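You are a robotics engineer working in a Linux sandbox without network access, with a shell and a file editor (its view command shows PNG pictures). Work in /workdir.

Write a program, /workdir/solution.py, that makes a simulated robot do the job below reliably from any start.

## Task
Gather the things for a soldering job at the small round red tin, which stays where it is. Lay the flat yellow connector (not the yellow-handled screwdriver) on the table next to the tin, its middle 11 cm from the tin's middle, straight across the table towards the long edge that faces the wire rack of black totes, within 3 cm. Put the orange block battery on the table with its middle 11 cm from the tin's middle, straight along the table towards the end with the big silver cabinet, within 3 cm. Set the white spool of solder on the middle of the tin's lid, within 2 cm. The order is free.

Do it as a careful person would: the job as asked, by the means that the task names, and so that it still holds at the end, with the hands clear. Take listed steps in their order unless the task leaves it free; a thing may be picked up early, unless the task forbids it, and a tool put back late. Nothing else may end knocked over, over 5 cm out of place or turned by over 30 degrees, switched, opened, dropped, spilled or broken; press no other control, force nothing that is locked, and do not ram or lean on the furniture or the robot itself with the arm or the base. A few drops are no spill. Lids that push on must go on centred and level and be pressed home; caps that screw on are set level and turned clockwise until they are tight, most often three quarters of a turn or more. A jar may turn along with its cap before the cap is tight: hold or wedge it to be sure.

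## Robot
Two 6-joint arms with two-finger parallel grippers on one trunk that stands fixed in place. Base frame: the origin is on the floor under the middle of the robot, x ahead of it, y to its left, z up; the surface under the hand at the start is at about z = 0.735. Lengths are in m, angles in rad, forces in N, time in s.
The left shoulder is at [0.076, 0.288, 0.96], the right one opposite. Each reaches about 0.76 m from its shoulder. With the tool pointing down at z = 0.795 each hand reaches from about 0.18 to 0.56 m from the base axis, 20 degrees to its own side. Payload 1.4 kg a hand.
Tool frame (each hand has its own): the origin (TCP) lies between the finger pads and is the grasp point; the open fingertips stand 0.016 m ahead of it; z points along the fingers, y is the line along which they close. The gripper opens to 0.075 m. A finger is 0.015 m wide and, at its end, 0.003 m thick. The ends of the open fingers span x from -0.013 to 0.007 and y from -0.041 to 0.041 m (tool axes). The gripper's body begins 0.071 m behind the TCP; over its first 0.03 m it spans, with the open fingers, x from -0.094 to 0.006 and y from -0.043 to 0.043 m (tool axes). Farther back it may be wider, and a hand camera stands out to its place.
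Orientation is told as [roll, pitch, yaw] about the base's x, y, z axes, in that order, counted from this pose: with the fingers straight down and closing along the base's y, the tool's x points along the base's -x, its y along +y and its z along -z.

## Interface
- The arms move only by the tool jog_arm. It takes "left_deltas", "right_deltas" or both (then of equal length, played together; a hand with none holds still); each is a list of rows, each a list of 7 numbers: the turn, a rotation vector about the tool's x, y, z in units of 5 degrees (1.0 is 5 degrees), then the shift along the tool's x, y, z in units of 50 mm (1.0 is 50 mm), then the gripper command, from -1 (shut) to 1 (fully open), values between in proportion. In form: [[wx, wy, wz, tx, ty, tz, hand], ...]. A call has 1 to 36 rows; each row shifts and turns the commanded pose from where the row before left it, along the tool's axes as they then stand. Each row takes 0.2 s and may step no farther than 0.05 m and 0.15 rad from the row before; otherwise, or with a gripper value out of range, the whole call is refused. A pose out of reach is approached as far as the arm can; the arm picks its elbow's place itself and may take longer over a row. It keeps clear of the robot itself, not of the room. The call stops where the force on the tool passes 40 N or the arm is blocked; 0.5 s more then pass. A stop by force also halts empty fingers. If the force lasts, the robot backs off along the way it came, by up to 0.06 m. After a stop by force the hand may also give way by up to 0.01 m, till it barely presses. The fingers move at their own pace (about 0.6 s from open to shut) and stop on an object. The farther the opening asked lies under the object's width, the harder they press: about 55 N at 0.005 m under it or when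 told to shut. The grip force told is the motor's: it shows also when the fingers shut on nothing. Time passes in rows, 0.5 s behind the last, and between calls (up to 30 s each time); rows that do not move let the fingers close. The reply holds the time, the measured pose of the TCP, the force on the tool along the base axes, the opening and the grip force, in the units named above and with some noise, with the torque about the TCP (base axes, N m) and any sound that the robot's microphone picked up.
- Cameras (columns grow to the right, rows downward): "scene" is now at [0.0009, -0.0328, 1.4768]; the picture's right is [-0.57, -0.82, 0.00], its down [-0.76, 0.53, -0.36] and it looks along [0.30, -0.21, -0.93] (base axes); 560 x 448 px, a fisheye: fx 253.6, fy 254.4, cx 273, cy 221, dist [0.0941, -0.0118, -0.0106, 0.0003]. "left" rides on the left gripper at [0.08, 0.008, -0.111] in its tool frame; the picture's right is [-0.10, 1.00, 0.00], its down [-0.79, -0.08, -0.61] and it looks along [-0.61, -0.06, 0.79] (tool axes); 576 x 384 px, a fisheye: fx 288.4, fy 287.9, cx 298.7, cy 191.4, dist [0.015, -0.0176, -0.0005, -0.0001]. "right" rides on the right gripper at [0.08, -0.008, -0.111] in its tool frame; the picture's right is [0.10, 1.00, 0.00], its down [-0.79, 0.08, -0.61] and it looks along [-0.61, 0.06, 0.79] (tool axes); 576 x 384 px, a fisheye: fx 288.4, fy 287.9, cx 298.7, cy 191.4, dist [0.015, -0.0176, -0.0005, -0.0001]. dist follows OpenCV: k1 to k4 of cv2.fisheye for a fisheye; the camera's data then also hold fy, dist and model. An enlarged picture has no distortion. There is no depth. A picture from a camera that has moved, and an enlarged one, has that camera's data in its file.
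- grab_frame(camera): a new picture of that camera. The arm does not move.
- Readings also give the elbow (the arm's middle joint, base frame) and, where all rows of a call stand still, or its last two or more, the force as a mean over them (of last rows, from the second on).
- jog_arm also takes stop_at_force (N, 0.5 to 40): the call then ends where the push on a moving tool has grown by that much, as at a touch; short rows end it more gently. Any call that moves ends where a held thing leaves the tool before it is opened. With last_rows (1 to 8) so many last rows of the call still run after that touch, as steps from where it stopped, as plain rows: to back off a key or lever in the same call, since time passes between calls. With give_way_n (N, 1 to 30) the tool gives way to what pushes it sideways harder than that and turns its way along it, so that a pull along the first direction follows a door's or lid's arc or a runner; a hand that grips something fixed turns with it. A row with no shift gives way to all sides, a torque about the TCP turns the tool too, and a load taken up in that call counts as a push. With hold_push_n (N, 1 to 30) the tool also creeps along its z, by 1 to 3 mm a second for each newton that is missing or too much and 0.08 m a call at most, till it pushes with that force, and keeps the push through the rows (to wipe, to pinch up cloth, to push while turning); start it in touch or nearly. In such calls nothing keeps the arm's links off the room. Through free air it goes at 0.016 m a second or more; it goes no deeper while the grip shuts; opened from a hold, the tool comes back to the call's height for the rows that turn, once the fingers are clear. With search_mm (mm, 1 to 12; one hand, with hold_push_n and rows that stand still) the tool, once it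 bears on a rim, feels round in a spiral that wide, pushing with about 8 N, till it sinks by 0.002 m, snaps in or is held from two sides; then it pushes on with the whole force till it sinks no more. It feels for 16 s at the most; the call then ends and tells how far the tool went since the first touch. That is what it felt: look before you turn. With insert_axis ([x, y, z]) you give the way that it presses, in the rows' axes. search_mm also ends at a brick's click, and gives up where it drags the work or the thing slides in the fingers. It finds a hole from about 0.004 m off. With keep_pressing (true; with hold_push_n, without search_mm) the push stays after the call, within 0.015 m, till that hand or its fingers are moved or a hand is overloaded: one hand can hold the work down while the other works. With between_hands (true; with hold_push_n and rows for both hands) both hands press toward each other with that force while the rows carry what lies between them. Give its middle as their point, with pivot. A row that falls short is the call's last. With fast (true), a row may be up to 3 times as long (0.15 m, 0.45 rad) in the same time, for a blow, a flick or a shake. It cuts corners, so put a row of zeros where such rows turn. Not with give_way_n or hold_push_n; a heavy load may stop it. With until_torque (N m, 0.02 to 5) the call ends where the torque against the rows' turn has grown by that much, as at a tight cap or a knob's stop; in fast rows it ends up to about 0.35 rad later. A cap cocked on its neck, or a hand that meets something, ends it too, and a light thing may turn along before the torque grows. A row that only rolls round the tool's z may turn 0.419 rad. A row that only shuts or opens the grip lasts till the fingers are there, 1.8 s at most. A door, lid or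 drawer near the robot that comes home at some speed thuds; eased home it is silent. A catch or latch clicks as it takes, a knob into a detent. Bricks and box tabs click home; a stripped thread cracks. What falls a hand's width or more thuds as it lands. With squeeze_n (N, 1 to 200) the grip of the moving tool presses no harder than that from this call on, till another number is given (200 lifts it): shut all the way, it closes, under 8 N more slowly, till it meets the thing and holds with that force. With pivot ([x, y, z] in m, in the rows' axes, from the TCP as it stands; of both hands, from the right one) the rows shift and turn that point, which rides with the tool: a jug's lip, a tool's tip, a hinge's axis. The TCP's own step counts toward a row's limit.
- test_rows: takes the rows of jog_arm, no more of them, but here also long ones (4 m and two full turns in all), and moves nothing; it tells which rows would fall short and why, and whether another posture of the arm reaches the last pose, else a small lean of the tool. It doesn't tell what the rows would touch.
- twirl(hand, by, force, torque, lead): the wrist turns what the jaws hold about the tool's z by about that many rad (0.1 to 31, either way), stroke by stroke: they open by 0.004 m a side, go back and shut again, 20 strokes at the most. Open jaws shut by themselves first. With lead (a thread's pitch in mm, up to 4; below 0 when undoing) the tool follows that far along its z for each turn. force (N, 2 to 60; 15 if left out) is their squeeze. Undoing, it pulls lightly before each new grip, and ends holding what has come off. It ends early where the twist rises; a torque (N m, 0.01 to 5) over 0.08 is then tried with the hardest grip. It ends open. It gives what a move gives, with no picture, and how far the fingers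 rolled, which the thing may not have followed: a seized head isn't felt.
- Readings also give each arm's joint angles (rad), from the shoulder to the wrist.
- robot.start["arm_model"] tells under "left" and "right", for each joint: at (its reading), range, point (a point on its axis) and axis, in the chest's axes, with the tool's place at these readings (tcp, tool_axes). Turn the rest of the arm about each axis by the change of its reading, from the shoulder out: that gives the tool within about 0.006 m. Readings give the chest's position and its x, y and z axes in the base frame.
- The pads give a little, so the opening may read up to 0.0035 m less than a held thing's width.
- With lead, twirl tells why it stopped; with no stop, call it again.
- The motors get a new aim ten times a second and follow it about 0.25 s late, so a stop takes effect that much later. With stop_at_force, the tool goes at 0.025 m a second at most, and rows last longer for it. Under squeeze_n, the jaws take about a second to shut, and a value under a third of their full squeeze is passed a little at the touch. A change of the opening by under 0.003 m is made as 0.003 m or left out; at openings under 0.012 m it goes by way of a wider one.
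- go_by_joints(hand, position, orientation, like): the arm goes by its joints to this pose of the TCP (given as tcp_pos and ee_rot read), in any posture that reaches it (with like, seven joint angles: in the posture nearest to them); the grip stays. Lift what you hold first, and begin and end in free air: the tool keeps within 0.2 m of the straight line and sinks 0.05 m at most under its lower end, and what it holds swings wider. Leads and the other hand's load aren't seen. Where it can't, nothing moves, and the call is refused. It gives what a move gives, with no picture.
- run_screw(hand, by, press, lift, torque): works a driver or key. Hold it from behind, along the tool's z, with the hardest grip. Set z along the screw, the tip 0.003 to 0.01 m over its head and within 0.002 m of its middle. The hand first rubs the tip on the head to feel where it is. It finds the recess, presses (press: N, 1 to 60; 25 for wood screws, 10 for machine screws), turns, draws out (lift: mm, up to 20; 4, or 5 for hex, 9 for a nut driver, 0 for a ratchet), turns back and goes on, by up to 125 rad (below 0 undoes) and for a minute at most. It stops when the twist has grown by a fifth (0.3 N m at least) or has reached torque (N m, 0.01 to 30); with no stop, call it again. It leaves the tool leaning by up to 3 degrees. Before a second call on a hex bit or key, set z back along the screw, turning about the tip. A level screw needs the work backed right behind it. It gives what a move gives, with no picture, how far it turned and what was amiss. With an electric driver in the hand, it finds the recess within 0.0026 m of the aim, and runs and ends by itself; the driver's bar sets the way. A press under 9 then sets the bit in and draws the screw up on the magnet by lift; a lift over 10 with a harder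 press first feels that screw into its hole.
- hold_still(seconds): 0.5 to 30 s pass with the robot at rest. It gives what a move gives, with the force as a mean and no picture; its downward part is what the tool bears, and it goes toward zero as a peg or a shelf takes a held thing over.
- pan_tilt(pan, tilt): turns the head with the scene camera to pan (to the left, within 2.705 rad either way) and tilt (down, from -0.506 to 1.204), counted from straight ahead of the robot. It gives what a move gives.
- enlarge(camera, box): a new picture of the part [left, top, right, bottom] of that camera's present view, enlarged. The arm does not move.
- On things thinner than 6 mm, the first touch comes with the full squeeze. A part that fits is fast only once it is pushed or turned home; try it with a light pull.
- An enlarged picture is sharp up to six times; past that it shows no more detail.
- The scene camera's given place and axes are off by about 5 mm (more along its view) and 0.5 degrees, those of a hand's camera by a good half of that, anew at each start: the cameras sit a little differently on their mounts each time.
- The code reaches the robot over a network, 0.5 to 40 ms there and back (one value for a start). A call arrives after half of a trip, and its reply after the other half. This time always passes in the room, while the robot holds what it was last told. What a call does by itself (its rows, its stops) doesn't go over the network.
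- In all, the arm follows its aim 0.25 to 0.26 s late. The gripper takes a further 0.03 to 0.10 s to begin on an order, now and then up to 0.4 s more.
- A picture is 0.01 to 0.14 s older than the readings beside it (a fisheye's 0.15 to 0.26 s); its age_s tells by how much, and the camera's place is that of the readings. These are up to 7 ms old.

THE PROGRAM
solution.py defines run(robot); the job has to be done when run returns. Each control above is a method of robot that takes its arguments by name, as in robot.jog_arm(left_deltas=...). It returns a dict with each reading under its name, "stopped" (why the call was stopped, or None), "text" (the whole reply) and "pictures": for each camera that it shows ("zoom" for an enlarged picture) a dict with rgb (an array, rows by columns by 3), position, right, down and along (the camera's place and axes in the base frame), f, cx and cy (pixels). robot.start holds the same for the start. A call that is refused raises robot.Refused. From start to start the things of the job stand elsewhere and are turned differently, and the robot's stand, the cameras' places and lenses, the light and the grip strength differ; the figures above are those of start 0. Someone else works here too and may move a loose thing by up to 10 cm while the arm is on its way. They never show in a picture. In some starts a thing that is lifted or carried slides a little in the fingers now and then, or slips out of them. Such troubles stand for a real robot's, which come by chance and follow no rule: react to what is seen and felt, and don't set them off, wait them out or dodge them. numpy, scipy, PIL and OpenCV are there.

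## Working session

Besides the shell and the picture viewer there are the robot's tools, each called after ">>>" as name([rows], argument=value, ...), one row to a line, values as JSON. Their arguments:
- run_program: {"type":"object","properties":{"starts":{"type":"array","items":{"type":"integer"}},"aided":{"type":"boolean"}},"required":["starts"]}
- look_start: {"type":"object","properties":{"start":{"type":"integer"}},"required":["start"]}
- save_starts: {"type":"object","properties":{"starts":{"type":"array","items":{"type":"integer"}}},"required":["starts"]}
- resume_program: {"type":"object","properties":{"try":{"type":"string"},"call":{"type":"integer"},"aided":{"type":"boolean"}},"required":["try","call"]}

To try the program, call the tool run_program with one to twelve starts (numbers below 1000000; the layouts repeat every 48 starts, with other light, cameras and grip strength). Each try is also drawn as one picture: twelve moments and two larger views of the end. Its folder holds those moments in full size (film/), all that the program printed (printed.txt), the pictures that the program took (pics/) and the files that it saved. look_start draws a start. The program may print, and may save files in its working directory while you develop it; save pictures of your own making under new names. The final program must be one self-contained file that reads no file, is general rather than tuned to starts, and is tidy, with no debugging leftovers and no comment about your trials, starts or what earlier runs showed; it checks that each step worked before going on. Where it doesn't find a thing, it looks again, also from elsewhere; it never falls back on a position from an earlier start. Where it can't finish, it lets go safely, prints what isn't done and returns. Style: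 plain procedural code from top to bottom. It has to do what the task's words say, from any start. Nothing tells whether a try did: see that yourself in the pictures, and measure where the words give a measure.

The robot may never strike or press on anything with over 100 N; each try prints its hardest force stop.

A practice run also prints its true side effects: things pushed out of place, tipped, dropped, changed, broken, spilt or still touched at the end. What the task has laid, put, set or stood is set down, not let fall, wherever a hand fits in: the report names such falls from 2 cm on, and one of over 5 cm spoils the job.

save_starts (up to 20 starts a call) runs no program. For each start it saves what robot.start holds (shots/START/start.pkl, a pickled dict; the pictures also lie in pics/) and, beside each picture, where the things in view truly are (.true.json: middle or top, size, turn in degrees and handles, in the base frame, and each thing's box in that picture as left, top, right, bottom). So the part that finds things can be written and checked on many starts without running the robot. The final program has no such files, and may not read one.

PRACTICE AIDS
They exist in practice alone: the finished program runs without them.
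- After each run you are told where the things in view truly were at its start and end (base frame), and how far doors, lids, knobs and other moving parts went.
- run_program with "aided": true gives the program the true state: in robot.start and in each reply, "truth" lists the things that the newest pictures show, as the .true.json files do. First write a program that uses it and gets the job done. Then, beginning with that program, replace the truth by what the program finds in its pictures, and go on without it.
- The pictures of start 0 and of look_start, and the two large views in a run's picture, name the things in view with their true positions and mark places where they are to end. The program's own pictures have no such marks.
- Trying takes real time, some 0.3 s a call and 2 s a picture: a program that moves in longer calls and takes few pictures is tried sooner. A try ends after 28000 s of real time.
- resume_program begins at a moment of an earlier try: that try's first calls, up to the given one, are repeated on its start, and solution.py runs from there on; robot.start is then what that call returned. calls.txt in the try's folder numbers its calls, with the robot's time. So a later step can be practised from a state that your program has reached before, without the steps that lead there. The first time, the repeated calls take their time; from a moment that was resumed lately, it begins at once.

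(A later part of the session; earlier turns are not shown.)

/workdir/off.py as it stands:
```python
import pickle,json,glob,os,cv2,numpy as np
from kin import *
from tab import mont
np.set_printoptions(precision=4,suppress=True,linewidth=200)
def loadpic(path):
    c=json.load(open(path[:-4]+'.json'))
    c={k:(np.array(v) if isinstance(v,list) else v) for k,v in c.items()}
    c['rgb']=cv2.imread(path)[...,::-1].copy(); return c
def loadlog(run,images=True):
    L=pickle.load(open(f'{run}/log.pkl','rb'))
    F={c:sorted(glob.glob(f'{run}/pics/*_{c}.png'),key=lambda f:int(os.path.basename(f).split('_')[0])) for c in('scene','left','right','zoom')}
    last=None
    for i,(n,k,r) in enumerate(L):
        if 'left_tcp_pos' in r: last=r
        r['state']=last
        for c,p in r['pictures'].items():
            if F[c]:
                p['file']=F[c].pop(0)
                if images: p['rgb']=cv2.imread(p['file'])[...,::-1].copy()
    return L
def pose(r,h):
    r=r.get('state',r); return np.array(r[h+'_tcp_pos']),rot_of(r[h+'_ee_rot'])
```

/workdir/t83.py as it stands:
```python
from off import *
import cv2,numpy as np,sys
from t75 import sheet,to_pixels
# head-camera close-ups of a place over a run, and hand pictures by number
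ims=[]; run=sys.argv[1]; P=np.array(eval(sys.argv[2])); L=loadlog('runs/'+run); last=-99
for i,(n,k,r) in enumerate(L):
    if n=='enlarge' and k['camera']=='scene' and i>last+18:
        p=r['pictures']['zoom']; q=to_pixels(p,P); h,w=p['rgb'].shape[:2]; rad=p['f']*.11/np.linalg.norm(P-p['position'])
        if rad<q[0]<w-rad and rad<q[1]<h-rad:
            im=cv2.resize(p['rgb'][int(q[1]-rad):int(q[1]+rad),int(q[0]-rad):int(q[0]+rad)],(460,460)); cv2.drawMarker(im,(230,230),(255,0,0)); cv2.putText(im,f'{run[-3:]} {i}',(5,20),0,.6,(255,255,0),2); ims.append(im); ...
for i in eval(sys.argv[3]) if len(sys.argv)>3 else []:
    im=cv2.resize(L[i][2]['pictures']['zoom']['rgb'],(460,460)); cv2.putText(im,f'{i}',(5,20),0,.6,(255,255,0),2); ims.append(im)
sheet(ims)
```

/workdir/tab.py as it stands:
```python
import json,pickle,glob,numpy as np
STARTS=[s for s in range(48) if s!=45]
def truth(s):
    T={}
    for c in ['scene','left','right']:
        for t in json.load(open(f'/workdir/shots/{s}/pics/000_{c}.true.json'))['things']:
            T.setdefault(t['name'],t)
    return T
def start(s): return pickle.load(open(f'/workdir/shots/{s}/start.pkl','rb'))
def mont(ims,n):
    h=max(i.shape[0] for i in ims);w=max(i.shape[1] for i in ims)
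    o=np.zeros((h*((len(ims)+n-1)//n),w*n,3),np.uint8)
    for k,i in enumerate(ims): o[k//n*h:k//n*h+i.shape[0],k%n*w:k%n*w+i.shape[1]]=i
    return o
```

```bash
cd /workdir && cat src/d_survey.py
```

```text
# ------------------------------------------------------- finding the things

HEAD_TILT = 0.85
STEREO_PAN = 1.2
VOXEL, GRID, TALLEST = 0.005, 260, 0.27


def head_view(cell, pan, tilt=HEAD_TILT):
    cell.readings = cell.robot.pan_tilt(pan=float(np.clip(pan, -2.7, 2.7)), tilt=tilt)
    return cell.robot.grab_frame(camera="scene")["pictures"]["scene"]


def ridden(camera, pose, other):
    """A hand's camera after the hand has gone from one pose to another."""
    return moved_camera(camera, other[0] - pose[0], other[1] @ pose[1].T, pose[0])


def hand_camera(cell, hand):
    """The hand's camera as it truly stands now, with its picture from the start."""
    return ridden(cell.robot.start["pictures"][hand], read_pose(cell, hand, cell.robot.start), true_pose(cell, hand))


def truly_placed(cell, name, picture):
    return picture if name == "scene" else ridden(picture, read_pose(cell, name), true_pose(cell, name))


def enlarged(cell, name, camera, point, radius):
    """A new picture of what lies within a radius of a point."""
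    size = np.array(camera["rgb"].shape[1::-1])
    half = np.clip(camera["f"] * radius / length(point - camera["position"]), 46, 150)
    middle = np.clip(to_pixels(camera, point), half, size - half)
    box = [int(edge) for edge in (*(middle - half), *(middle + half))]
    return truly_placed(cell, name, cell.robot.enlarge(camera=name, box=box)["pictures"]["zoom"])


def behind_plate(camera):
    (middle, size), steps = PLATE, np.linspace(-0.5, 0.5, 30)
    return silhouette(camera, [middle + size * np.array(list(product(steps, steps, (-0.5, 0.5))))])


def behind_arms(cell, camera):
    parts = [corners(size) + middle for middle, size in BODY[1:]]
    for hand in SIDE:
        pose = true_pose(cell, hand)
        fingers = [carried(pose, finger_points(grip_width(cell, hand), side)) for side in (1, -1)]
        if length(camera["position"] - pose[0]) < 0.16:
            rail = carried(pose, corners([0.1, 0.09, 0.01]) + [-0.044, 0, -0.073])
            parts += fingers + [rail]
        else:
            links = np.r_[[SHOULDER[hand]], pose_for(hand, joints_at(cell, hand, pose))[2]]
            ball = block([0.08] * 3, 0.04)
            parts += [np.r_[start + ball, end + ball] for start, end in zip(links, links[1:])]
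            parts.append(np.concatenate(fingers + [carried(pose, hand_points(hand))]))
    return grown(silhouette(camera, parts), int(0.014 * camera["f"]))


def behind_robot(cell, camera):
    """Mask of the pixels that the robot may cover."""
    return behind_arms(cell, camera) | grown(behind_plate(camera), int(0.014 * camera["f"]))


def behind_others(cell, camera, kind, place):
    """Mask of the pixels where the plate, another thing or the clutter may hide this place."""
    eye = camera["position"]
    parts = [part for thing in cell.things.values() for part in shape_of(thing)
             if thing.kind != kind and length(thing.middle - eye) < length(place - eye)]
    if cell.clutter:
        tops = cell.clutter.tops
        tops = tops[(apart(tops, eye) < apart(place, eye) - 0.02) & (apart(tops, place) < 0.2)]
        parts += [corners([VOXEL, VOXEL, top[2] - TABLE]) + top - (top[2] - TABLE) / 2 * UP for top in tops]
    return snapped(camera, behind_plate(camera)) | grown(silhouette(camera, parts), int(0.003 * camera["f"]))


def hints(cell, view, kind):
    """Places within reach where a view shows a patch of the thing's colour, the likeliest first."""
    top = top_view([view], np.array([0.3, 0.0, TABLE]), 0.0, 0.0025, 800)
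    reachable = np.minimum(*(apart(top["spots"], place) for place in SHOULDER.values())) < 0.9
    free = top["seen"] & reachable & ~grown(behind_robot(cell, top), -3)
    expected = np.prod(np.sort(SIZE[kind])[1:]) / 0.0025 ** 2
    masks = colour_masks(top["rgb"] * free[..., None], kind)
    likeness, found, places = np.mean(masks, axis=0), [], []
    for mask in masks:
        for patch in patches(grown(grown(mask, -1), 1), 0.06 * expected):
            standing_out = likeness[patch].mean() - likeness[grown(patch, 6) & ~grown(patch, 2)].mean()
            found.append((0.15 * abs(np.log(patch.sum() / expected)) - standing_out, tuple(middle_pixel(patch))))
    for _, pixel in sorted(found):
        place = at_height(top["position"], to_rays(top, pixel), TABLE + 0.02)
        if all(apart(place, other) > 0.04 for other in places):
            places.append(place)
    return places[:12]


def find(cell, name, view, kind):
    """Look for a thing in a view, first where it was last. Tells whether it was found."""
    if kind == "tin" and "spool" in cell.things and cell.things["spool"].middle[2] > TABLE + SIZE["tin"][2]:
        return True  # The spool rests on it and hides it.
    last = [cell.things[kind].middle] if kind in cell.things else []
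    best, best_score = None, 0.58
    for place in last + hints(cell, view, kind):
        if best_score > 0.8 or not in_view(view, place):
            continue
        close = enlarged(cell, name, view, place, 0.1)
        hidden = behind_arms(cell, close) | behind_others(cell, close, kind, place)
        for outline in outlines(close, kind, place, 0.08, hidden):
            fits = [resting_fit(outline, kind, TABLE)]
            if kind == "spool" and "tin" in cell.things:
                score, thing = resting_fit(outline, kind, TABLE + SIZE["tin"][2])
                if thing and apart(thing.middle, cell.things["tin"].middle) < 0.035:
                    fits.append((score, thing))
            for score, thing in fits:
                if kind == "spool" and score > 0.3:
                    score = max([score] + [match(edges, thing) for edges in edge_outlines(close, thing, hidden)])
                if score > best_score:
                    best, best_score = thing, score
    say('find', name, kind, best and describe(cell, best), round(best_score, 2), level=1 if best else 0)  #dev
    if best:
        cell.things[kind] = best
    return best is not None


def search_by_hand(cell, kinds):
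    """Look round with the hands, also under the plate. Their readings are off, so the nearest sight counts."""
    sights = []
    for hand, turn in product(SIDE, (-1.85, 1.85)):
        inward = -SIDE[hand] * INWARD
        pose = SHOULDER[hand] + 0.3 * level(inward) + 0.02 * UP, tool_axes(inward + turn, -15 * DEGREE)
        travel(cell, hand, way_in(cell, hand, pose))
        if "tin" in cell.things:
            correct_hand(cell, hand, ["tin"], 1)
        view = truly_placed(cell, hand, cell.robot.grab_frame(camera=hand)["pictures"][hand])
        sights += [(cell.things.pop(kind), view["position"]) for kind in kinds if find(cell, hand, view, kind)]
        park(cell, hand)
    for thing, _ in sorted(sights, key=lambda sight: -apart(sight[0].middle, sight[1])):
        cell.things[thing.kind] = thing


def survey(cell, kinds):
    """Find these things with the head from several sides, then with the hands. Tells which are missing."""
    missing = list(kinds)
    for pan in cell.home_pan, -0.8, 0.8:
        if missing:
            view = head_view(cell, pan)
            missing = [kind for kind in missing if not find(cell, "scene", view, kind)]
    if missing:
        cell.things = {kind: thing for kind, thing in cell.things.items() if kind not in missing}
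        search_by_hand(cell, missing)
    return [kind for kind in missing if kind not in cell.things]


# ----------------------------------------------- the table and its clutter

def bare_table(top, free, tin):
    """Mask of the pixels of a top view that show the bare table: its colour, and no edges."""
    pixel = (top["position"][2] - TABLE) / top["f"]
    shades = cv2.GaussianBlur(np.log(top["rgb"] + np.float32(8)), (0, 0), 1.2)
    shades -= np.median(shades[free & (apart(top["spots"], tin.middle) < 0.25)], axis=0)
    light = shades.mean(-1)
    like = free & (np.abs(shades - light[..., None]).max(-1) < 0.09) & (light > -0.55) & (light < 0.7)
    like &= ndimage.gaussian_gradient_magnitude(light, 1.0) < 0.03
    inner = grown(like, -int(0.007 / pixel))
    return like & grown(np.any(patches(inner, (0.12 / pixel) ** 2), axis=0), int(0.008 / pixel))


def across_table(cell):
    """The bearing square to the table's long edges, one way or the other."""
    tin = cell.things["tin"]
    top = top_view([head_view(cell, bearing_of(tin.middle))], tin.middle, 0.0, 0.003, 600)
    free = top["seen"] & ~behind_robot(cell, top)
    whole = ndimage.binary_fill_holes(bare_table(top, free, tin))
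    edge = top["spots"][whole & ~grown(whole, -1) & grown(free, -4)]
    bearings = np.arange(720) * np.pi / 720
    lines = ((edge - tin.middle) @ level(bearings).T / 0.002 + 1000).astype(int)
    votes = [np.convolve(np.bincount(line), [1, 2, 2, 1]).max() for line in lines.T]
    show('edge', top["rgb"], whole & ~grown(whole, -1) & grown(free, -4), ~free)  #dev
    return bearings[np.argmax(votes)]


def find_rack(cell):
    """The way across the table toward the rack: the side with the totes' yellow lids."""
    across = across_table(cell)
    for tilt in 0.45, 0.15:
        lids = []
        for bearing in across, across - np.pi:
            view = head_view(cell, bearing, tilt)
            hue, strength, value = hue_strength_value(view["rgb"])
            yellow = (hue > 45) & (hue < 70) & (strength > 0.5) & (value > 0.3)
            lids.append((yellow & (pixel_rays(view) @ level(bearing) > 0.75)).sum())
        say('rack', np.round(across / DEGREE, 1), lids)  #dev
        if max(lids) > 100 + 3 * min(lids):
            return level(across - np.pi * np.argmax(lids))
    raise Setback("the rack of totes was not found")


def aligned(top, other, bare):
    """The other top view's picture, laid onto this one by the grain of the bare table."""
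    grains = []
    for rgb in top["rgb"], other["rgb"]:
        light = np.log(rgb.mean(-1, dtype=np.float32) + 20)
        grains.append(np.clip(cv2.GaussianBlur(light, (0, 0), 1.5) - cv2.GaussianBlur(light, (0, 0), 7), -0.02, 0.02))
    likeness = cv2.matchTemplate(np.pad(grains[1] * bare, 20), grains[0] * bare, cv2.TM_CCORR)
    warp = np.eye(3, dtype=np.float32)
    warp[:2, 2] = np.array(cv2.minMaxLoc(likeness)[3]) - 20
    stop = cv2.TERM_CRITERIA_COUNT | cv2.TERM_CRITERIA_EPS, 30, 1e-4
    try:
        warp = cv2.findTransformECC(*grains, warp.copy(), cv2.MOTION_HOMOGRAPHY, stop, bare.astype(np.uint8), 1)[1]
    except cv2.error:
        print("The two views of the table are matched by a shift only.")
    say('warp', warp.ravel(), level=1)  #dev
    return cv2.warpPerspective(other["rgb"], warp, bare.shape[::-1], flags=cv2.INTER_CUBIC | cv2.WARP_INVERSE_MAP)


def stereo_heights(top, other, bare):
    """For each pixel of a top view, how high over the table the two views put it."""
    pair = [cv2.GaussianBlur(np.clip((np.log(rgb + np.float32(20)) - 3) * 95, 0, 255), (0, 0), 0.7).astype(np.uint8)
            for rgb in (top["rgb"], aligned(top, other, bare))]
    matcher = cv2.StereoSGBM_create(minDisparity=-4, numDisparities=32, blockSize=5, P1=200, P2=2400,
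                                    mode=cv2.STEREO_SGBM_MODE_HH)
    depth = top["position"][2] - TABLE
    slip = cv2.medianBlur(np.maximum(matcher.compute(*pair), 0).astype(np.float32), 5) / 16 * depth / top["f"]
    return depth * slip / (apart(top["position"], other["position"]) + slip)


def stereo_scale(cell, top, heights):
    """How the measured heights of the known things compare with their true ones."""
    ratios = []
    for points in map(surface, cell.things.values()):
        tallest = points[:, 2].max()
        face = silhouette(top, [points[points[:, 2] > tallest - 0.003]])
        ratios += [np.median(heights[face]) / (tallest - TABLE)] if face.any() else []
    return np.clip(np.median(ratios), 0.7, 1.3)


def column_heights(top, feet, mask):
    """How tall a column on each foot could be without leaving a mask of the top view."""
    heights, standing = np.zeros(feet.shape[:2]), np.ones(feet.shape[:2], bool)
    for height in np.arange(0.002, TALLEST, 0.003):
        pixels = to_pixels(top, feet + height * UP).round().astype(int).clip(0, len(mask) - 1)
        standing &= mask[pixels[..., 1], pixels[..., 0]]
        heights[standing] = height
    return heights


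def clutter_heights(cell, feet, top, other):
    """The clutter's height on each foot of a grid.

    Small things are measured by stereo. Large ones are too plain for that,
    and are taken to be as tall as they could be.
    """
    eye = top["position"]
    free = top["seen"] & other["seen"] & ~behind_robot(cell, top)
    bare = bare_table(top, free, cell.things["tin"])
    own = grown(silhouette(top, [part for thing in cell.things.values() for part in shape_of(thing)]), 7)
    if "connector" in cell.things:
        grey = hue_strength_value(top["rgb"])[1] < 0.25
        own &= ~(grey & grown(silhouette(top, shape_of(cell.things["connector"])), -2))

    edges = np.percentile(top["spots"][bare] @ cell.toward_rack, [0.1, 99.9])

    def on_table(points):
        return np.abs(points @ cell.toward_rack - edges.mean()) < np.ptp(edges) / 2 - 0.015

    small = grown(~bare, -3) & free & ~own & on_table(top["spots"])
    rise = stereo_heights(top, other, grown(bare, -8))
    rise = rise[small] / stereo_scale(cell, top, rise)
    points = eye + (top["spots"][small] - eye) * (1 - rise[:, None] / (eye[2] - TABLE))
    index = tuple(((points - feet[0, 0]) / VOXEL).round().astype(int)[:, :2].clip(0, GRID - 1).T)
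    heights, support = np.zeros((2, GRID, GRID))
    np.maximum.at(heights, index, rise)
    np.add.at(support, index, 1)
    heights = np.minimum(heights * (support > 5), column_heights(top, feet, grown(~bare, 1)))
    heights = ndimage.median_filter(ndimage.grey_closing(heights, 3), 3)

    large = grown(grown(~bare & ~own, -45), 45)
    in_sight = (column_heights(top, feet, free) > 0) & on_table(feet)
    heights = np.maximum(heights, ndimage.grey_opening(column_heights(top, feet, large) * in_sight, 5))
    heights[heights < 0.008] = 0
    for thing in cell.things.values():
        heights[thing_distance(feet + (thing.middle[2] - TABLE) * UP, thing) < 0.006] = 0
    show('bare', top["rgb"], small, ~free)  #dev
    return heights


def map_clutter(cell):
    """Measure what else stands on the table, and how far each point above the table is from it."""
    tin = cell.things["tin"].middle
    middle = np.mean([thing.middle for thing in cell.things.values()], axis=0)
    ahead = bearing_of(tin)
    tiles = [middle + 0.24 * level(ahead + (quarter + 0.5) * np.pi / 2) for quarter in range(4)]
    views = []
    for pan in cell.home_pan + np.copysign(STEREO_PAN, ahead - cell.home_pan), cell.home_pan:
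        view = head_view(cell, pan)
        views.insert(0, [view] + [enlarged(cell, "scene", view, tile, 0.23) for tile in tiles])
    baseline = bearing_of(views[1][0]["position"] - views[0][0]["position"])
    offsets = (np.stack(np.indices((GRID, GRID)), -1) - GRID / 2) * VOXEL
    feet = np.dstack([tin[:2] + offsets, np.full((GRID, GRID), TABLE)])
    heights = clutter_heights(cell, feet, *(top_view(group, tin, baseline, 0.001, 1300) for group in views))
    solid = (np.arange(0, TALLEST + 0.05, VOXEL) < heights[..., None] + VOXEL / 2) & (heights[..., None] > 0)
    cell.clutter = SimpleNamespace(corner=feet[0, 0], tops=(feet + heights[..., None] * UP)[heights > 0],
                                   distance=ndimage.distance_transform_edt(~solid, VOXEL).astype(np.float32))
    show_heights(heights)  #dev
```

```bash
cd /workdir && python t83.py 068_start339 "[0.66,0.06,.735]" && cp pics/a.jpg pics/m339.jpg && python t83.py 068_start348 "[0.66,0.0,.735]" && cp pics/a.jpg pics/m348.jpg && python t83.py 068_start337 "[0.67,0.01,.735]" && cp pics/a.jpg pics/m337.jpg; sed -n 93,200p runs/068_start339/notes.txt | cut -c1-170
```

```text
[123]   grip 0.0252 54.6
[126]   hold 0.67 [ -4.6   4.9   0.6  -3.5  -0.5 -12.2]
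[126]   hold 0.59 [-1.8  3.3 -4.  -0.6  0.6 -7. ]
[126]   hold 0.64 [-3.3  4.3 -1.6 -1.1  0.1 -8.3]
[126]   hold 0.68 [ 2.   5.1 -5.6  4.5 12.4 -4.2]
[126]   hold 0.6 [ -3.4   3.2   0.9  -4.8  -1.9 -13.8]
[126]   hold 0.61 [ -3.    3.2   0.3  -4.6  -1.7 -13. ]
[126]   hold 0.6 [ -3.4   3.2   1.   -4.8  -1.9 -13.3]
[126]   hold 0.51 [ 4.4  5.7 -7.9  2.1 13.6 -7.2]
[126]   held at [717.9  98.8 755.3] yaw -17   0.68
[126]   placing 2.3 [514.8  14.8 757. ] head -67 tilt 52 bank -1
[130]   saw tin (0.99, 'colour', array([-3.6, -3.5,  2.6,  0.1,  0.8, -0.2,  0. ,  0. ,  0. ]))
[130]   error [ 1.5 -8.1  0.4] [-0.  -1.3 -0.4]
[132]   hold -0.02 [12.4 -0.5  5.  -8.3 -6.9 -5.2]
[132]   hold -0.01 [12.2 -1.7  2.5 -3.8 -3.9 -3.3]
[132]   hold 0.01 [ 15.6  -1.4   6.7  -2.9 -11.6  -3.1]
[132]   hold -0.1 [10.3  2.   3.  -4.3 29.5  3.9]
[132]   hold -0.06 [ 11.2   0.3   3.8 -10.   -4.5  -6.3]
[132]   hold -0.03 [10.9 -0.1  4.3 -1.  -3.9 -2. ]
[132]   hold -0.01 [ 15.7  -1.2   5.1  -2.7 -10.5  -3.6]
[132]   hold -0.12 [12.1  2.2  3.1 -3.9 24.5  3.7]
[132]   held at [519.   -1.3 834.2] yaw -80   0.4
[132]   placing 1.78 [514.8  14.8 757. ] head -67 tilt 52 bank -1
[132]    ease [-4.1  0.3 43.4] [0.8 2.1 0.7] lead [ 0.7 -3.7  8.4] [ 4.2 -1.6 -1.4] 
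[133]    ease [ 2.3 -3.6 14. ] [-0.6 -1.7 -0.4] lead [-1.2 -0.4 -5.4] [-0.5  0.7  1.6] 
[134]    ease [ 0.4 -1.5  6.6] [-0.4 -0.8 -0.4] lead [-0.3 -0.9 -3.9] [-2.5  1.4  1.3] 
[135]    ease [ 0.9 -1.9  5.7] [-0.5 -0.9 -0.4] lead [-1.2  0.9 -8.9] [-3.6  0.4  1.9] 
[136]    ease [ 1.8 -2.   5.6] [-0.5 -0.9 -0.2] lead [ -3.1   2.9 -14.3] [-3.1  1.2  2.9] 
[137]    ease [ 3.1 -2.1  4.9] [-0.8 -1.  -0.3] lead [ -6.4   5.  -18.8] [-4.3  2.7  4.7] 
[137]    ease [ 3.1 -2.1 26.9] [-0.8 -1.  -0.3] lead [ -6.4   5.  -18.8] [-4.3  2.7  4.7] 
[138]    ease [ 6.6 -5.5 25.2] [-1.4 -1.9 -0.4] lead [-13.9  10.8 -30.2] [-4.4  2.2  5.7] 
[139] STOP left None [-2.7  1.4  6.3] [-16.2  12.7 -35.6]
[140] SETBACK the left hand did not follow
[142]    ease [-13.    0.8  71.5] [ 0.   0.1 -0.5] lead [ 2.5  2.5 -3.6] [-13.    3.8   0.2] 
[143]    ease [11.6 -3.8 23.4] [-1.  -3.5 -0. ] lead [-10.    6.5 -26.9] [-8.2  1.9  3.2] 
[144] STOP left None [-7.   2.5  2.9] [-13.8   7.6 -31.8]
[146]    down [720.1  89.6 805.9] lead [-2.   1.3 -2.8] [-1.   0.8  0.8]
[147]    down [720.1  89.6 805.8] lead [-2.   1.3 -4.7] [-0.6  0.5  0.6]
[148]    down [720.1  89.6 805.7] lead [-2.   1.3 -6.6] [-1.7  0.1  0.7]
[149]    down [720.8  90.2 805.5] lead [-2.7  0.7 -8.4] [-12.5   4.    2.3]
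[150]    down [720.9  90.2 805.8] lead [ -2.8   0.7 -10.7] [-2.9  0.7  1.5]
[151]    down [720.9  90.2 805.7] lead [ -2.8   0.7 -12.6] [-1.2  0.7  2. ]
[160] find scene spool [278.9 -78.8 750.5] yaw 0  1.0
[161] find scene tin [413.1  -2.2 764.5] yaw 2  0.97
[162] find scene battery [ 417.6 -116.1  759. ] yaw 70  0.98
[163] find scene connector [742.8  90.3 746. ] yaw -15  1.0
[163]   off connector [219.7  92.    0. ]
[163]   off battery [ 4.  -3.9  0. ]
[163]   off spool [-134.2  -76.6  -59. ]
[175] warp [ 1.  -0.   5.3 -0.   1.   7.1 -0.  -0.   1. ]
[175] plan connector left cost 10.4 (place 1.0) [720.2  89.3 756.9] head 3 tilt 51 bank -14 pad [-13.9  -4.5   9.6] open 63 gaps [14.6 29.4 12.7] spare 8 -> [510.2  15.9 
[178]   saw connector (1.0, 'colour', array([ 4.7,  1.5, -1.5,  0.2,  0.2,  0.4, -1. , -0.2,  0. ]))
[178]   error [ 8.  -7.1 -0. ] [ 0.1 -1.1  0. ]
[178] plan connector left cost 9.7 (place 0.9) [719.3  89.2 757.1] head 3 tilt 50 bank -14 pad [-13.9  -4.5   9.7] open 63 gaps [15.9 30.2 16.5] spare 10 -> [510.3  15.8 
[178]    ease [-85.8  17.4  47.4] [ 2.9 17.8  0.2] lead [ 0.7  0.7 -4.7] [-8.2  2.2 -1. ] 
[179]    ease [-0.7 -1.4  3.6] [-0.6  0.1  0.4] lead [ 0.8  2.3 -8.6] [-0.2  0.5  0.8] 
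[181]   saw connector (1.0, 'colour', array([-0.1,  0.2,  1.9,  0.1,  0.4,  0. ,  0. ,  0. , -0.2]))
[181]   error [ 7.  -6.9  2.9] [ 0.2 -0.7  0.1]
[182]    ease [-1.8 -0.4 40.1] [-0.4  0.3  0.5] lead [ 0.2  1.9 -8.2] [ 1.6 -0.6  2.2] 
[183]    ease [ 0.4 -0.4  6.5] [-0.2  0.2  0.5] lead [ -0.6   2.5 -11.5] [-2.3 -0.1  1.5] 
[184]    ease [-0.6  0.  -2.4] [ 0.5  0.  -0.3] lead [-0.2  2.5 -9. ] [-4.4  0.8  1.6] 
[186]   saw connector (1.0, 'colour', array([ 0.4,  1.1,  0.1, -0.2, -0. , -0. , -0.1,  0.2, -0. ]))
[186]   error [ 7.4 -5.9  3. ] [ 0.  -0.7  0. ]
[186]    ease [-0.1  1.  15.7] [ 0.3  0.  -0.3] lead [-0.2  2.4 -8.9] [-3.9  0.9  1. ] 
[187]    ease [0.6 0.5 4.1] [ 0.1 -0.1 -0.1] lead [-1.   2.  -9.1] [-3.6  0.4  2.7] 
[188]   lowered [3.1 0.4 1.5] height 7.806255641895632e-15 spare 11.23991319754991 [-5.5  1.7  3. ]
[189]   grip 0.0252 54.6
[192]   hold 0.69 [-13.3   2.    4.2  -4.8  -1.3 -21.8]
[192]   hold 0.74 [-10.9   0.    5.3   6.2   8.6 -11.4]
[192]   hold 0.72 [-10.5  -1.2   3.6   9.9   6.9  -7.6]
[192]   hold 0.75 [-11.    0.4   5.6   5.2   8.8 -12.3]
[192]   hold 0.6 [ -7.3   2.9  -1.1  -4.2   3.  -20.7]
[192]   hold 0.63 [-6.  -0.8 -2.3 10.5  6.5 -8. ]
[192]   hold 0.56 [-7.3  0.2 -2.5  5.3 -0.1 -6.6]
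[192]   hold 0.61 [ -6.1   0.4  -0.8   5.8   8.2 -11.7]
[192]   held at [743.8  90.5 757.6] yaw -14   0.75
[192]   placing 2.02 [513.2  25.9 759.4] head -65 tilt 51 bank -1
[196]   saw tin (0.99, 'colour', array([-5.8, -1.9, -1.1,  0. , -0.5, -0.1,  0. ,  0. ,  0. ]))
[196]   error [ 1.6 -7.7  0.6] [ 0.1 -1.3 -0.1]
[198]   hold -0.01 [  9.3   0.4   1.6 -13.3  -3.7  -5. ]
[198]   hold 0.06 [ 9.6 -0.5  1.3 -7.5 -3.3 -1.4]
[198]   hold 0.07 [ 14.2   0.6   8.9  -5.3 -13.7  -1.4]
[198]   hold 0.7 [ 11.2   0.2   8.2 -15.7  30.4   0.3]
[198]   hold 0.0 [ 11.4   1.   -1.  -14.   -2.4  -5. ]
[198]   hold 0.06 [13.   0.5  3.  -5.6 -9.  -2.3]
[198]   hold 0.09 [ 14.8   0.9   8.9  -4.5 -14.2  -2.2]
[198]   hold 0.62 [ 11.3   0.2   8.1 -15.6  30.3   0.2]
[198]   held at [518.7   9.1 806.2] yaw -71 LYING  0.7
[198]   placing inf [485.8  -4.4 756.7] head -0 tilt 89 bank -5
[198] SETBACK there is no room to set the connector down
[199]    ease [-24.7   6.  103.7] [-0.1  0.2 -0.6] lead [ 1.3  1.2 -3.9] [ 0.  -0.4  0.6] 
[200]    ease [ 2.2 -0.6 11.2] [-0.2 -1.   0.1] lead [ -1.6   2.1 -15.1] [-6.7  2.   2.4] 
[201]    ease [ 4.2 -1.6 10.4] [-0.5 -1.5  0.1] lead [ -5.1   3.4 -20.5] [-8.3  2.2  3.2] 
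[202]    ease [ 7.2 -1.5 10.1] [-0.5 -2.   0.2] lead [-10.6   4.3 -24. ] [-1.5  0.5  2.5] 
[203]    ease [ 6.8 -1.3 10.2] [-0.5 -1.9  0.2] lead [-13.8   4.8 -24.1] [-0.6  0.3  1.6] 
[204]    ease [ 4.5 -1.  10.2] [-0.4 -1.6  0.3] lead [-15.2   5.3 -24.1] [ 3.8 -1.5  0.6] 
[205]    ease [ 2.4 -0.1 10.6] [-0.1 -0.7  0.2] lead [-15.7   5.  -24.6] [ 3.6 -1.7  1.7] 
[206]    ease [ 1.1  0.2 10.7] [-0.1 -0.3  0.1] lead [-16.1   4.8 -24.7] [-2.1  1.   1. ] 
[207]    ease [ 1.   0.3 10.7] [-0.1 -0.3  0.1] lead [-16.8   4.7 -24.7] [-3.   1.   0.7] 
[208]    ease [ 0.2 -0.  10.7] [-0.1 -0.5  0.1] lead [-16.8   4.8 -24.7] [ 6.7 -1.6  1.8] 
[209]    ease [-1.9  0.8 11.8] [ 0.2  0.9 -0.2] lead [-15.    4.1 -25.8] [ 0.3 -0.7  2.8] 
[211]    down [720.7  90.1 799.9] lead [-15.5   4.7 -27.3] [ 2.7 -1.4  2.3]
[212]    down [720.9  89.9 799.6] lead [-15.7   4.9 -29. ] [-4.7  1.3  2.8]
[213] STOP left None [0.2 0.5 4.2] [-15.7   4.7 -31. ]
[222] find scene spool [279.  -78.8 750.5] yaw -0  1.0
[223] find scene tin [413.2  -2.2 764.5] yaw 3  0.97
[224] find scene battery [ 417.7 -116.   759. ] yaw 70  0.97
[225] find scene connector [749.4  88.5 746. ] yaw -13  1.0
```

View /workdir/pics/m339.jpg

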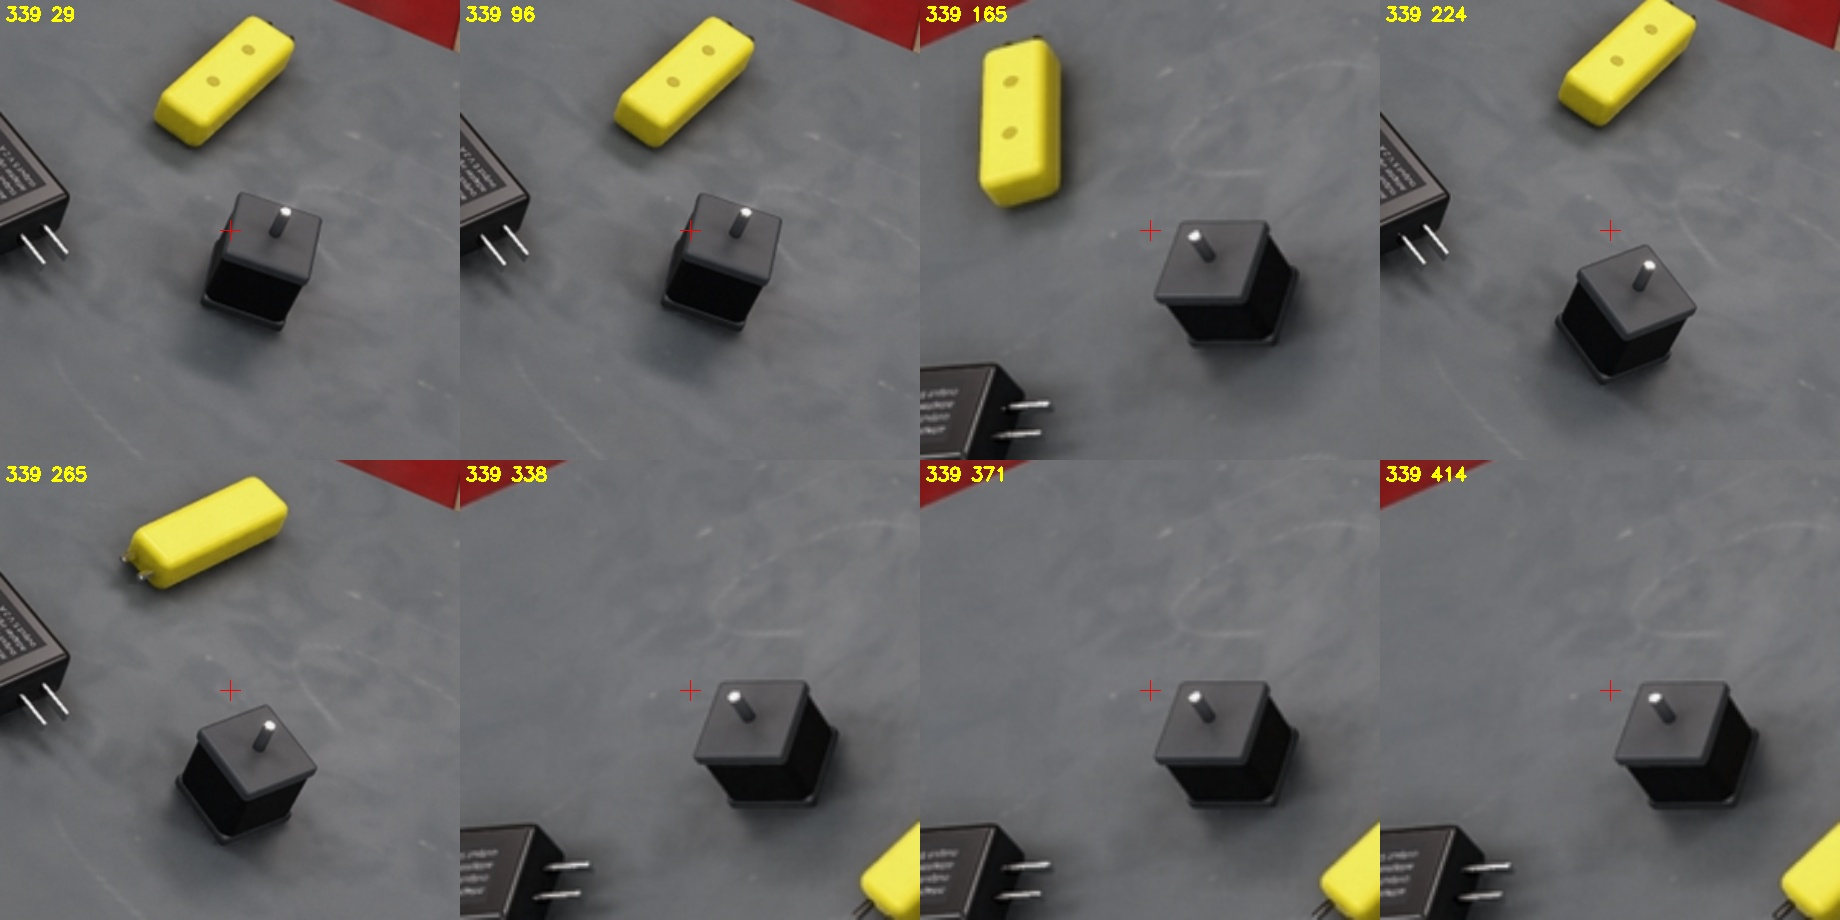

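View /workdir/pics/m348.jpg

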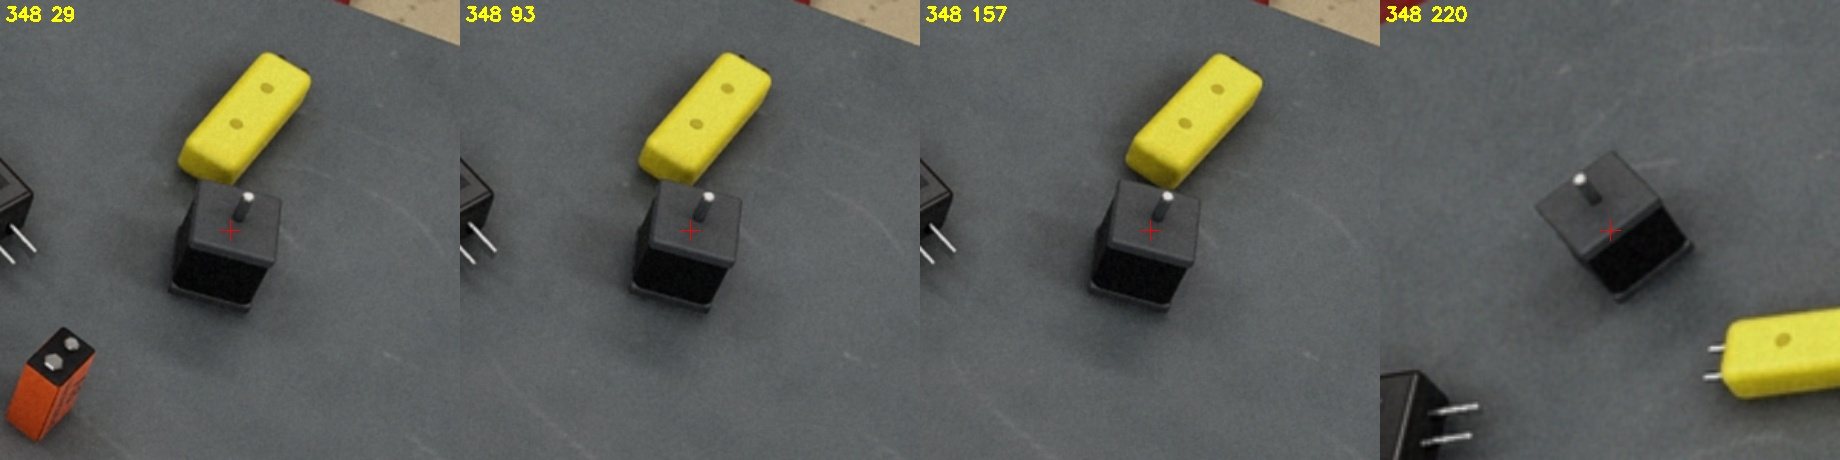

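```bash
cd /workdir && cat dev.py rep.py off.py t75.py | head -220; cat src/z_dev.py
```

```text
import glob
def load():
    g={}
    for f in sorted(glob.glob('/workdir/src/[a-z]_*.py')): exec(compile(open(f).read(),f,'exec'),g)
    return g
import dev,os,sys,time,glob; from off import loadlog,mont
G=dev.load(); globals().update({k:v for k,v in G.items() if k!='__builtins__'})
class Replay:
    def __init__(s,run,i=1):
        s.L=loadlog(run); s.i=i; s.start=s.L[0][2]; s.Refused=KeyError
        for n,k,r in s.L[:i]:
            for t in r.get('truth',[]): G['TRUTH'][t['name']]=t
    def __getattr__(s,n):
        def g(**k):
            if n=='enlarge':
                j=s.i; C=[]
                while j<len(s.L) and s.L[j][0] in('enlarge','grab_frame'):
                    if s.L[j][0]==n: C.append(s.L[j])
                    j+=1
                m,kk,r=min(C,key=lambda c:np.abs(np.array(c[1]['box'])-k['box']).sum())
            else:
                while s.L[s.i][0]!=n: s.i+=1
                m,kk,r=s.L[s.i]; s.i+=1
            for t in r.get('truth',[]): G['TRUTH'][t['name']]=t
            return r
        return g
def cell_at(run,i):
    """cell as it was after call i, with things from the truth unless given"""
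    rb=Replay(run,i+1); cell=new_cell(rb); cell.readings=rb.L[i][2]['state']
    cell.command={h:read_pose(cell,h) for h in SIDE}
    return cell
import pickle,json,glob,os,cv2,numpy as np
from kin import *
from tab import mont
np.set_printoptions(precision=4,suppress=True,linewidth=200)
def loadpic(path):
    c=json.load(open(path[:-4]+'.json'))
    c={k:(np.array(v) if isinstance(v,list) else v) for k,v in c.items()}
    c['rgb']=cv2.imread(path)[...,::-1].copy(); return c
def loadlog(run,images=True):
    L=pickle.load(open(f'{run}/log.pkl','rb'))
    F={c:sorted(glob.glob(f'{run}/pics/*_{c}.png'),key=lambda f:int(os.path.basename(f).split('_')[0])) for c in('scene','left','right','zoom')}
    last=None
    for i,(n,k,r) in enumerate(L):
        if 'left_tcp_pos' in r: last=r
        r['state']=last
        for c,p in r['pictures'].items():
            if F[c]:
                p['file']=F[c].pop(0)
                if images: p['rgb']=cv2.imread(p['file'])[...,::-1].copy()
    return L
def pose(r,h):
    r=r.get('state',r); return np.array(r[h+'_tcp_pos']),rot_of(r[h+'_ee_rot'])
from rep import *
import pickle,sys
def sights(run,kind='connector'):
    for n,c,png,th,hid,within,pose,_ in pickle.load(open(f'runs/{run}/sights.pkl','rb')):
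        if th['kind']==kind and within>0.025:
            c=dict(c,rgb=cv2.imdecode(png,1)); h,w=c['rgb'].shape[:2]
            yield n,c,SimpleNamespace(**th),np.unpackbits(hid)[:h*w].reshape(h,w)>0,pose
def draw(c,th,hid,ols=(),text=''):
    im=c['rgb'].copy(); im[hid]=im[hid]*.7+np.array([0,0,70])
    for part in shape_of(th): cv2.polylines(im,[cv2.convexHull(to_pixels(c,part).round().astype(np.int32))],True,(255,0,255),1)
    for ol in ols:
        for p in to_pixels(ol.camera,ol.camera['position']+ol.rim): cv2.circle(im,tuple(map(int,p.round())),2,(0,255,0),-1)
    im=cv2.resize(im,(460,460),interpolation=cv2.INTER_AREA); cv2.putText(im,text,(5,20),0,.6,(255,255,0),2); return im
def sheet(ims,per=4):
    o=np.zeros((460*((len(ims)+per-1)//per),460*per,3),np.uint8)
    for k,im in enumerate(ims): o[k//per*460:k//per*460+460,k%per*460:k%per*460+460]=im
    cv2.imwrite('pics/a.jpg',o[...,::-1])
if __name__=='__main__':
    ims=[]
    for run in sys.argv[1:]:
        last=None;k=0
        for n,c,th,hid,pose in sights(run):
            if n!=last and k<4:
                ols=close_outlines(c,th,0.045,hid); ims.append(draw(c,th,hid,ols[:1],f'{run[-3:]} {n}')); k+=1
                print(run,n,c['position']*1000,th.middle*1000)
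            last=n
    sheet(ims)


# ---- development only
import pickle, time, traceback
np.set_printoptions(precision=1, suppress=True, linewidth=200)
NAME = {'tin': 'flux tin lid', 'spool': 'solder spool', 'battery': 'block battery', 'connector': 'thermocouple connector'}
TRUTH = {}
NOTES = []
VERBOSE = 0
SHOWN = [0]
LOG = []


def say(*a, level=0):
    line = f"[{len(LOG)}] " + ' '.join(str(np.array(x) if isinstance(x, list) and x and isinstance(x[0], float) else x) for x in a)
    NOTES.append(line)
    if level <= VERBOSE - 1:
        print(line)


def describe(cell, thing):
    o = f"{thing.middle * 1000} yaw {bearing_of(thing.axes[:, 0] if upright(thing) else thing.axes[:, 2]) / DEGREE:.0f} {'' if upright(thing) else 'LYING'}"
    t = TRUTH.get(NAME[thing.kind])
    if t:
        o += f" err {(thing.middle - t['centre'])[:2] * 1000} trueyaw {t['yaw']}"
    return o


def show(name, rgb, *masks):
    im = rgb.copy()
    for m, c in zip(masks, [(255, 0, 255), (0, 0, 255), (0, 255, 0)]):
        im[m] = 0.5 * im[m] + 0.5 * np.array(c)
    SHOWN[0] += 1
    cv2.imwrite(f'dbg_{SHOWN[0]:02d}_{name}.jpg', im[..., ::-1])


def show_heights(h):
    im = cv2.applyColorMap(np.clip(h / 0.08 * 255, 0, 255).astype(np.uint8), cv2.COLORMAP_TURBO)[::-1, ::-1, ::-1]
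    show('heights', cv2.resize(im, None, fx=3, fy=3, interpolation=cv2.INTER_NEAREST))


UNITS = np.array([1000] * 3 + [1 / DEGREE] * 3 + [1000, 1000, 1 / DEGREE])
FITS = []


def tell_pose(pose):
    p, R = pose
    head = np.arctan2(-R[0, 1], R[1, 1]); z = turned('z', -head) @ R[:, 2]
    return f"{p * 1000} head {head / DEGREE:.0f} tilt {np.arctan2(z[0], np.hypot(z[1], z[2])) / DEGREE:.0f} bank {np.arcsin(R[2, 1]) / DEGREE:.0f}"


def tell_plan(cell, thing, plan):
    pose = pose_on(thing, plan.hold); h = plan.hand
    g = [gaps(cell, carried(pose, pts), [thing.kind]) for pts in (hand_points(h), both_fingers(plan.opening))]
    low = carried(pose, hand_points(h))[:, 2].min() - TABLE
    pad = (pose[0] + pose[1] @ PAD - thing.middle) @ thing.axes
    return (f"{h} cost {plan.cost:.1f} (place {plan.note[0]:.1f}) {tell_pose(pose)} pad {pad * 1000} open {plan.opening * 1000:.0f} gaps {np.array(g + [low]) * 1000}"
            f" spare {joints_for(h, *as_read(cell, h, pose))[1] * 1000:.0f} -> {tell_pose(plan.note[1])}")


def true_height(thing):
    t = TRUTH.get(NAME[thing.kind])
    return f"dz {(thing.middle[2] - t['centre'][2]) * 1000:.1f} tilt {np.arccos(min(1, abs(thing.axes[2, 2]))) / DEGREE:.0f} truetilt {t.get('tilt')}" if t else ''


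def draw_fit(sights):
    for ol, th in sights:
        sc = match(ol, th); key = (len(LOG), th.kind)
        if FITS and FITS[-1][0] == key:
            if FITS[-1][1] >= sc:
                continue
            FITS.pop()
        im = ol.camera['rgb'].copy(); im[ol.hidden] = im[ol.hidden] * .7 + np.array([0, 0, 70])
        for part in shape_of(th):
            cv2.polylines(im, [cv2.convexHull(to_pixels(ol.camera, part).round().astype(np.int32))], True, (255, 0, 255), 1)
        for p in to_pixels(ol.camera, ol.camera['position'] + ol.rim):
            cv2.circle(im, tuple(map(int, p.round())), 2, (0, 255, 0), -1)
        im = cv2.resize(im, (320, 320), interpolation=cv2.INTER_AREA)
        cv2.putText(im, f'{len(LOG)} {sc:.2f}', (5, 20), 0, .6, (255, 255, 0), 2)
        FITS.append((key, sc, im))


SIGHTS = []


def keep_sight(camera, thing, hidden, within, pose):
    c = {k: v for k, v in camera.items() if k != 'rgb'}
    SIGHTS.append((len(LOG), c, cv2.imencode('.png', camera['rgb'])[1], vars(thing).copy(), np.packbits(hidden), within, pose, dict(TRUTH)))


def save_fits():
    pickle.dump(SIGHTS, open('sights.pkl', 'wb'))
    if FITS:
        o = np.zeros((320 * ((len(FITS) + 5) // 6), 320 * 6, 3), np.uint8)
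        for k, f in enumerate(FITS):
            o[k // 6 * 320:k // 6 * 320 + 320, k % 6 * 320:k % 6 * 320 + 320] = f[2]
        cv2.imwrite('fits.jpg', o[..., ::-1])


class Log:
    def __init__(s, robot):
        s.r = robot; s.start = robot.start; s.Refused = robot.Refused
        s.keep('start', {}, robot.start)

    def keep(s, n, k, r):
        for t in r.get('truth', []) or []:
            TRUTH[t['name']] = t
        r = dict(r); r['pictures'] = {c: {a: b for a, b in p.items() if a != 'rgb'} for c, p in (r.get('pictures') or {}).items()}
        LOG.append((n, k, r))

    def __getattr__(s, n):
        f = getattr(s.r, n)

        def g(**k):
            r = f(**k); s.keep(n, k, r)
            return r
        return g


plain_run = globals().get('run')


def run(robot):
    try:
        plain_run(Log(robot))
    except Exception:
        NOTES.append(traceback.format_exc()); print(traceback.format_exc()[-900:])
    finally:
        save_fits()
        pickle.dump(LOG, open('log.pkl', 'wb'))
        open('notes.txt', 'w').write('\n'.join(NOTES) + '\n')


def truths():
    return ' '.join(f"{k[:4]} {np.array(TRUTH[n]['centre']) * 1000} {TRUTH[n]['yaw']}" for k, n in NAME.items() if n in TRUTH and k in ('connector', 'spool'))
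```

```bash
cd /workdir && python t83.py 068_start339 "[5,5,.735]" "[126,132,192,198,254,300,306]" 2>&1 | tail -3; python - <<'E'
from off import *
L=loadlog('runs/068_start339')
print([(i,n,k.get('camera')) for i,(n,k,r) in enumerate(L) if n=='enlarge' and k['camera']!='scene'])
E
```

```text
    im=cv2.resize(L[i][2]['pictures']['zoom']['rgb'],(460,460)); cv2.putText(im,f'{i}',(5,20),0,.6,(255,255,0),2); ims.append(im)
                  ~~~~~~~~~~~~~~~~~~~^^^^^^^^
KeyError: 'zoom'
[(45, 'enlarge', 'left'), (46, 'enlarge', 'left'), (49, 'enlarge', 'left'), (50, 'enlarge', 'left'), (54, 'enlarge', 'left'), (55, 'enlarge', 'left'), (61, 'enlarge', 'left'), (64, 'enlarge', 'left'), (66, 'enlarge', 'left'), (111, 'enlarge', 'left'), (114, 'enlarge', 'left'), (119, 'enlarge', 'left'), (125, 'enlarge', 'left'), (129, 'enlarge', 'left'), (131, 'enlarge', 'left'), (177, 'enlarge', 'left'), (180, 'enlarge', 'left'), (185, 'enlarge', 'left'), (191, 'enlarge', 'left'), (195, 'enlarge', 'left'), (197, 'enlarge', 'left'), (239, 'enlarge', 'left'), (242, 'enlarge', 'left'), (247, 'enlarge', 'left'), (253, 'enlarge', 'left'), (280, 'enlarge', 'left'), (283, 'enlarge', 'left'), (288, 'enlarge', 'left'), (292, 'enlarge', 'left'), (299, 'enlarge', 'left'), (302, 'enlarge', 'left'), (304, 'enlarge', 'left'), (351, 'enlarge', 'right'), (352, 'enlarge', 'right'), (355, 'enlarge', 'right'), (357, 'enlarge', 'right'), (384, 'enlarge', 'left'), (385, 'enlarge', 'left'), (388, 'enlarge', 'left'), (392, 'enlarge', 'left'), (398, 'enlarge', 'left'), (427, 'enlarge', 'right'), (428, 'enlarge', 'right'), (431, 'enlarge', 'right'), (432, 'enlarge', 'right'), (436, 'enlarge', 'right'), (437, 'enlarge', 'right'), (443, 'enlarge', 'right'), (446, 'enlarge', 'right'), (448, 'enlarge', 'right')]
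```

```bash
cd /workdir && python t83.py 068_start339 "[5,5,.735]" "[125,131,191,197,253,299,304]" 2>&1 | tail -3; grep -h "placing inf\|held at.*LYING\|SETBACK" runs/06[0-8]*/notes.txt | sed 's/^\[[0-9]*\] *//; s/\[.*\]//; s/yaw.*LYING/LYING/' | cut -c1-70 | sort | uniq -c | sort -rn; ls -d runs/06[0-8]* | wc -l
```

```text
      9 SETBACK the spool is not where it was
      4 SETBACK stopped in row 5 (left hand): the held thing left the tool; th
      3 SETBACK the connector is not in the fingers
      2 SETBACK the right hand did not follow
      2 SETBACK the fingers did not shut on the connector alone
      2 SETBACK stopped in row 6 (right hand): the held thing left the tool; t
      2 SETBACK stopped in row 4 (right hand): the held thing left the tool; t
      1 placing inf  head -0 tilt 89 bank -5
      1 held at  LYING  0.99
      1 held at  LYING  0.93
      1 held at  LYING  0.7
      1 SETBACK there is no room to set the connector down
      1 SETBACK the left hand did not follow
      1 SETBACK the connector is not where it was
      1 SETBACK stopped in row 6 (left hand): the held thing left the tool; th
      1 SETBACK stopped in row 5 (right hand): the held thing left the tool; t
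      1 SETBACK stopped in row 12 (right hand): the held thing left the tool; 
      1 SETBACK stopped in row 11 (left hand): the held thing left the tool; t
      1 SETBACK stopped in row 10 (right hand): the held thing left the tool; 
      1 SETBACK stopped in row 10 (left hand): the held thing left the tool; t
      1 SETBACK stopped in row 1 (left hand): the held thing left the tool; th
      1 SETBACK stopped in row 1 (left hand): the force on the tool passed its
77
```

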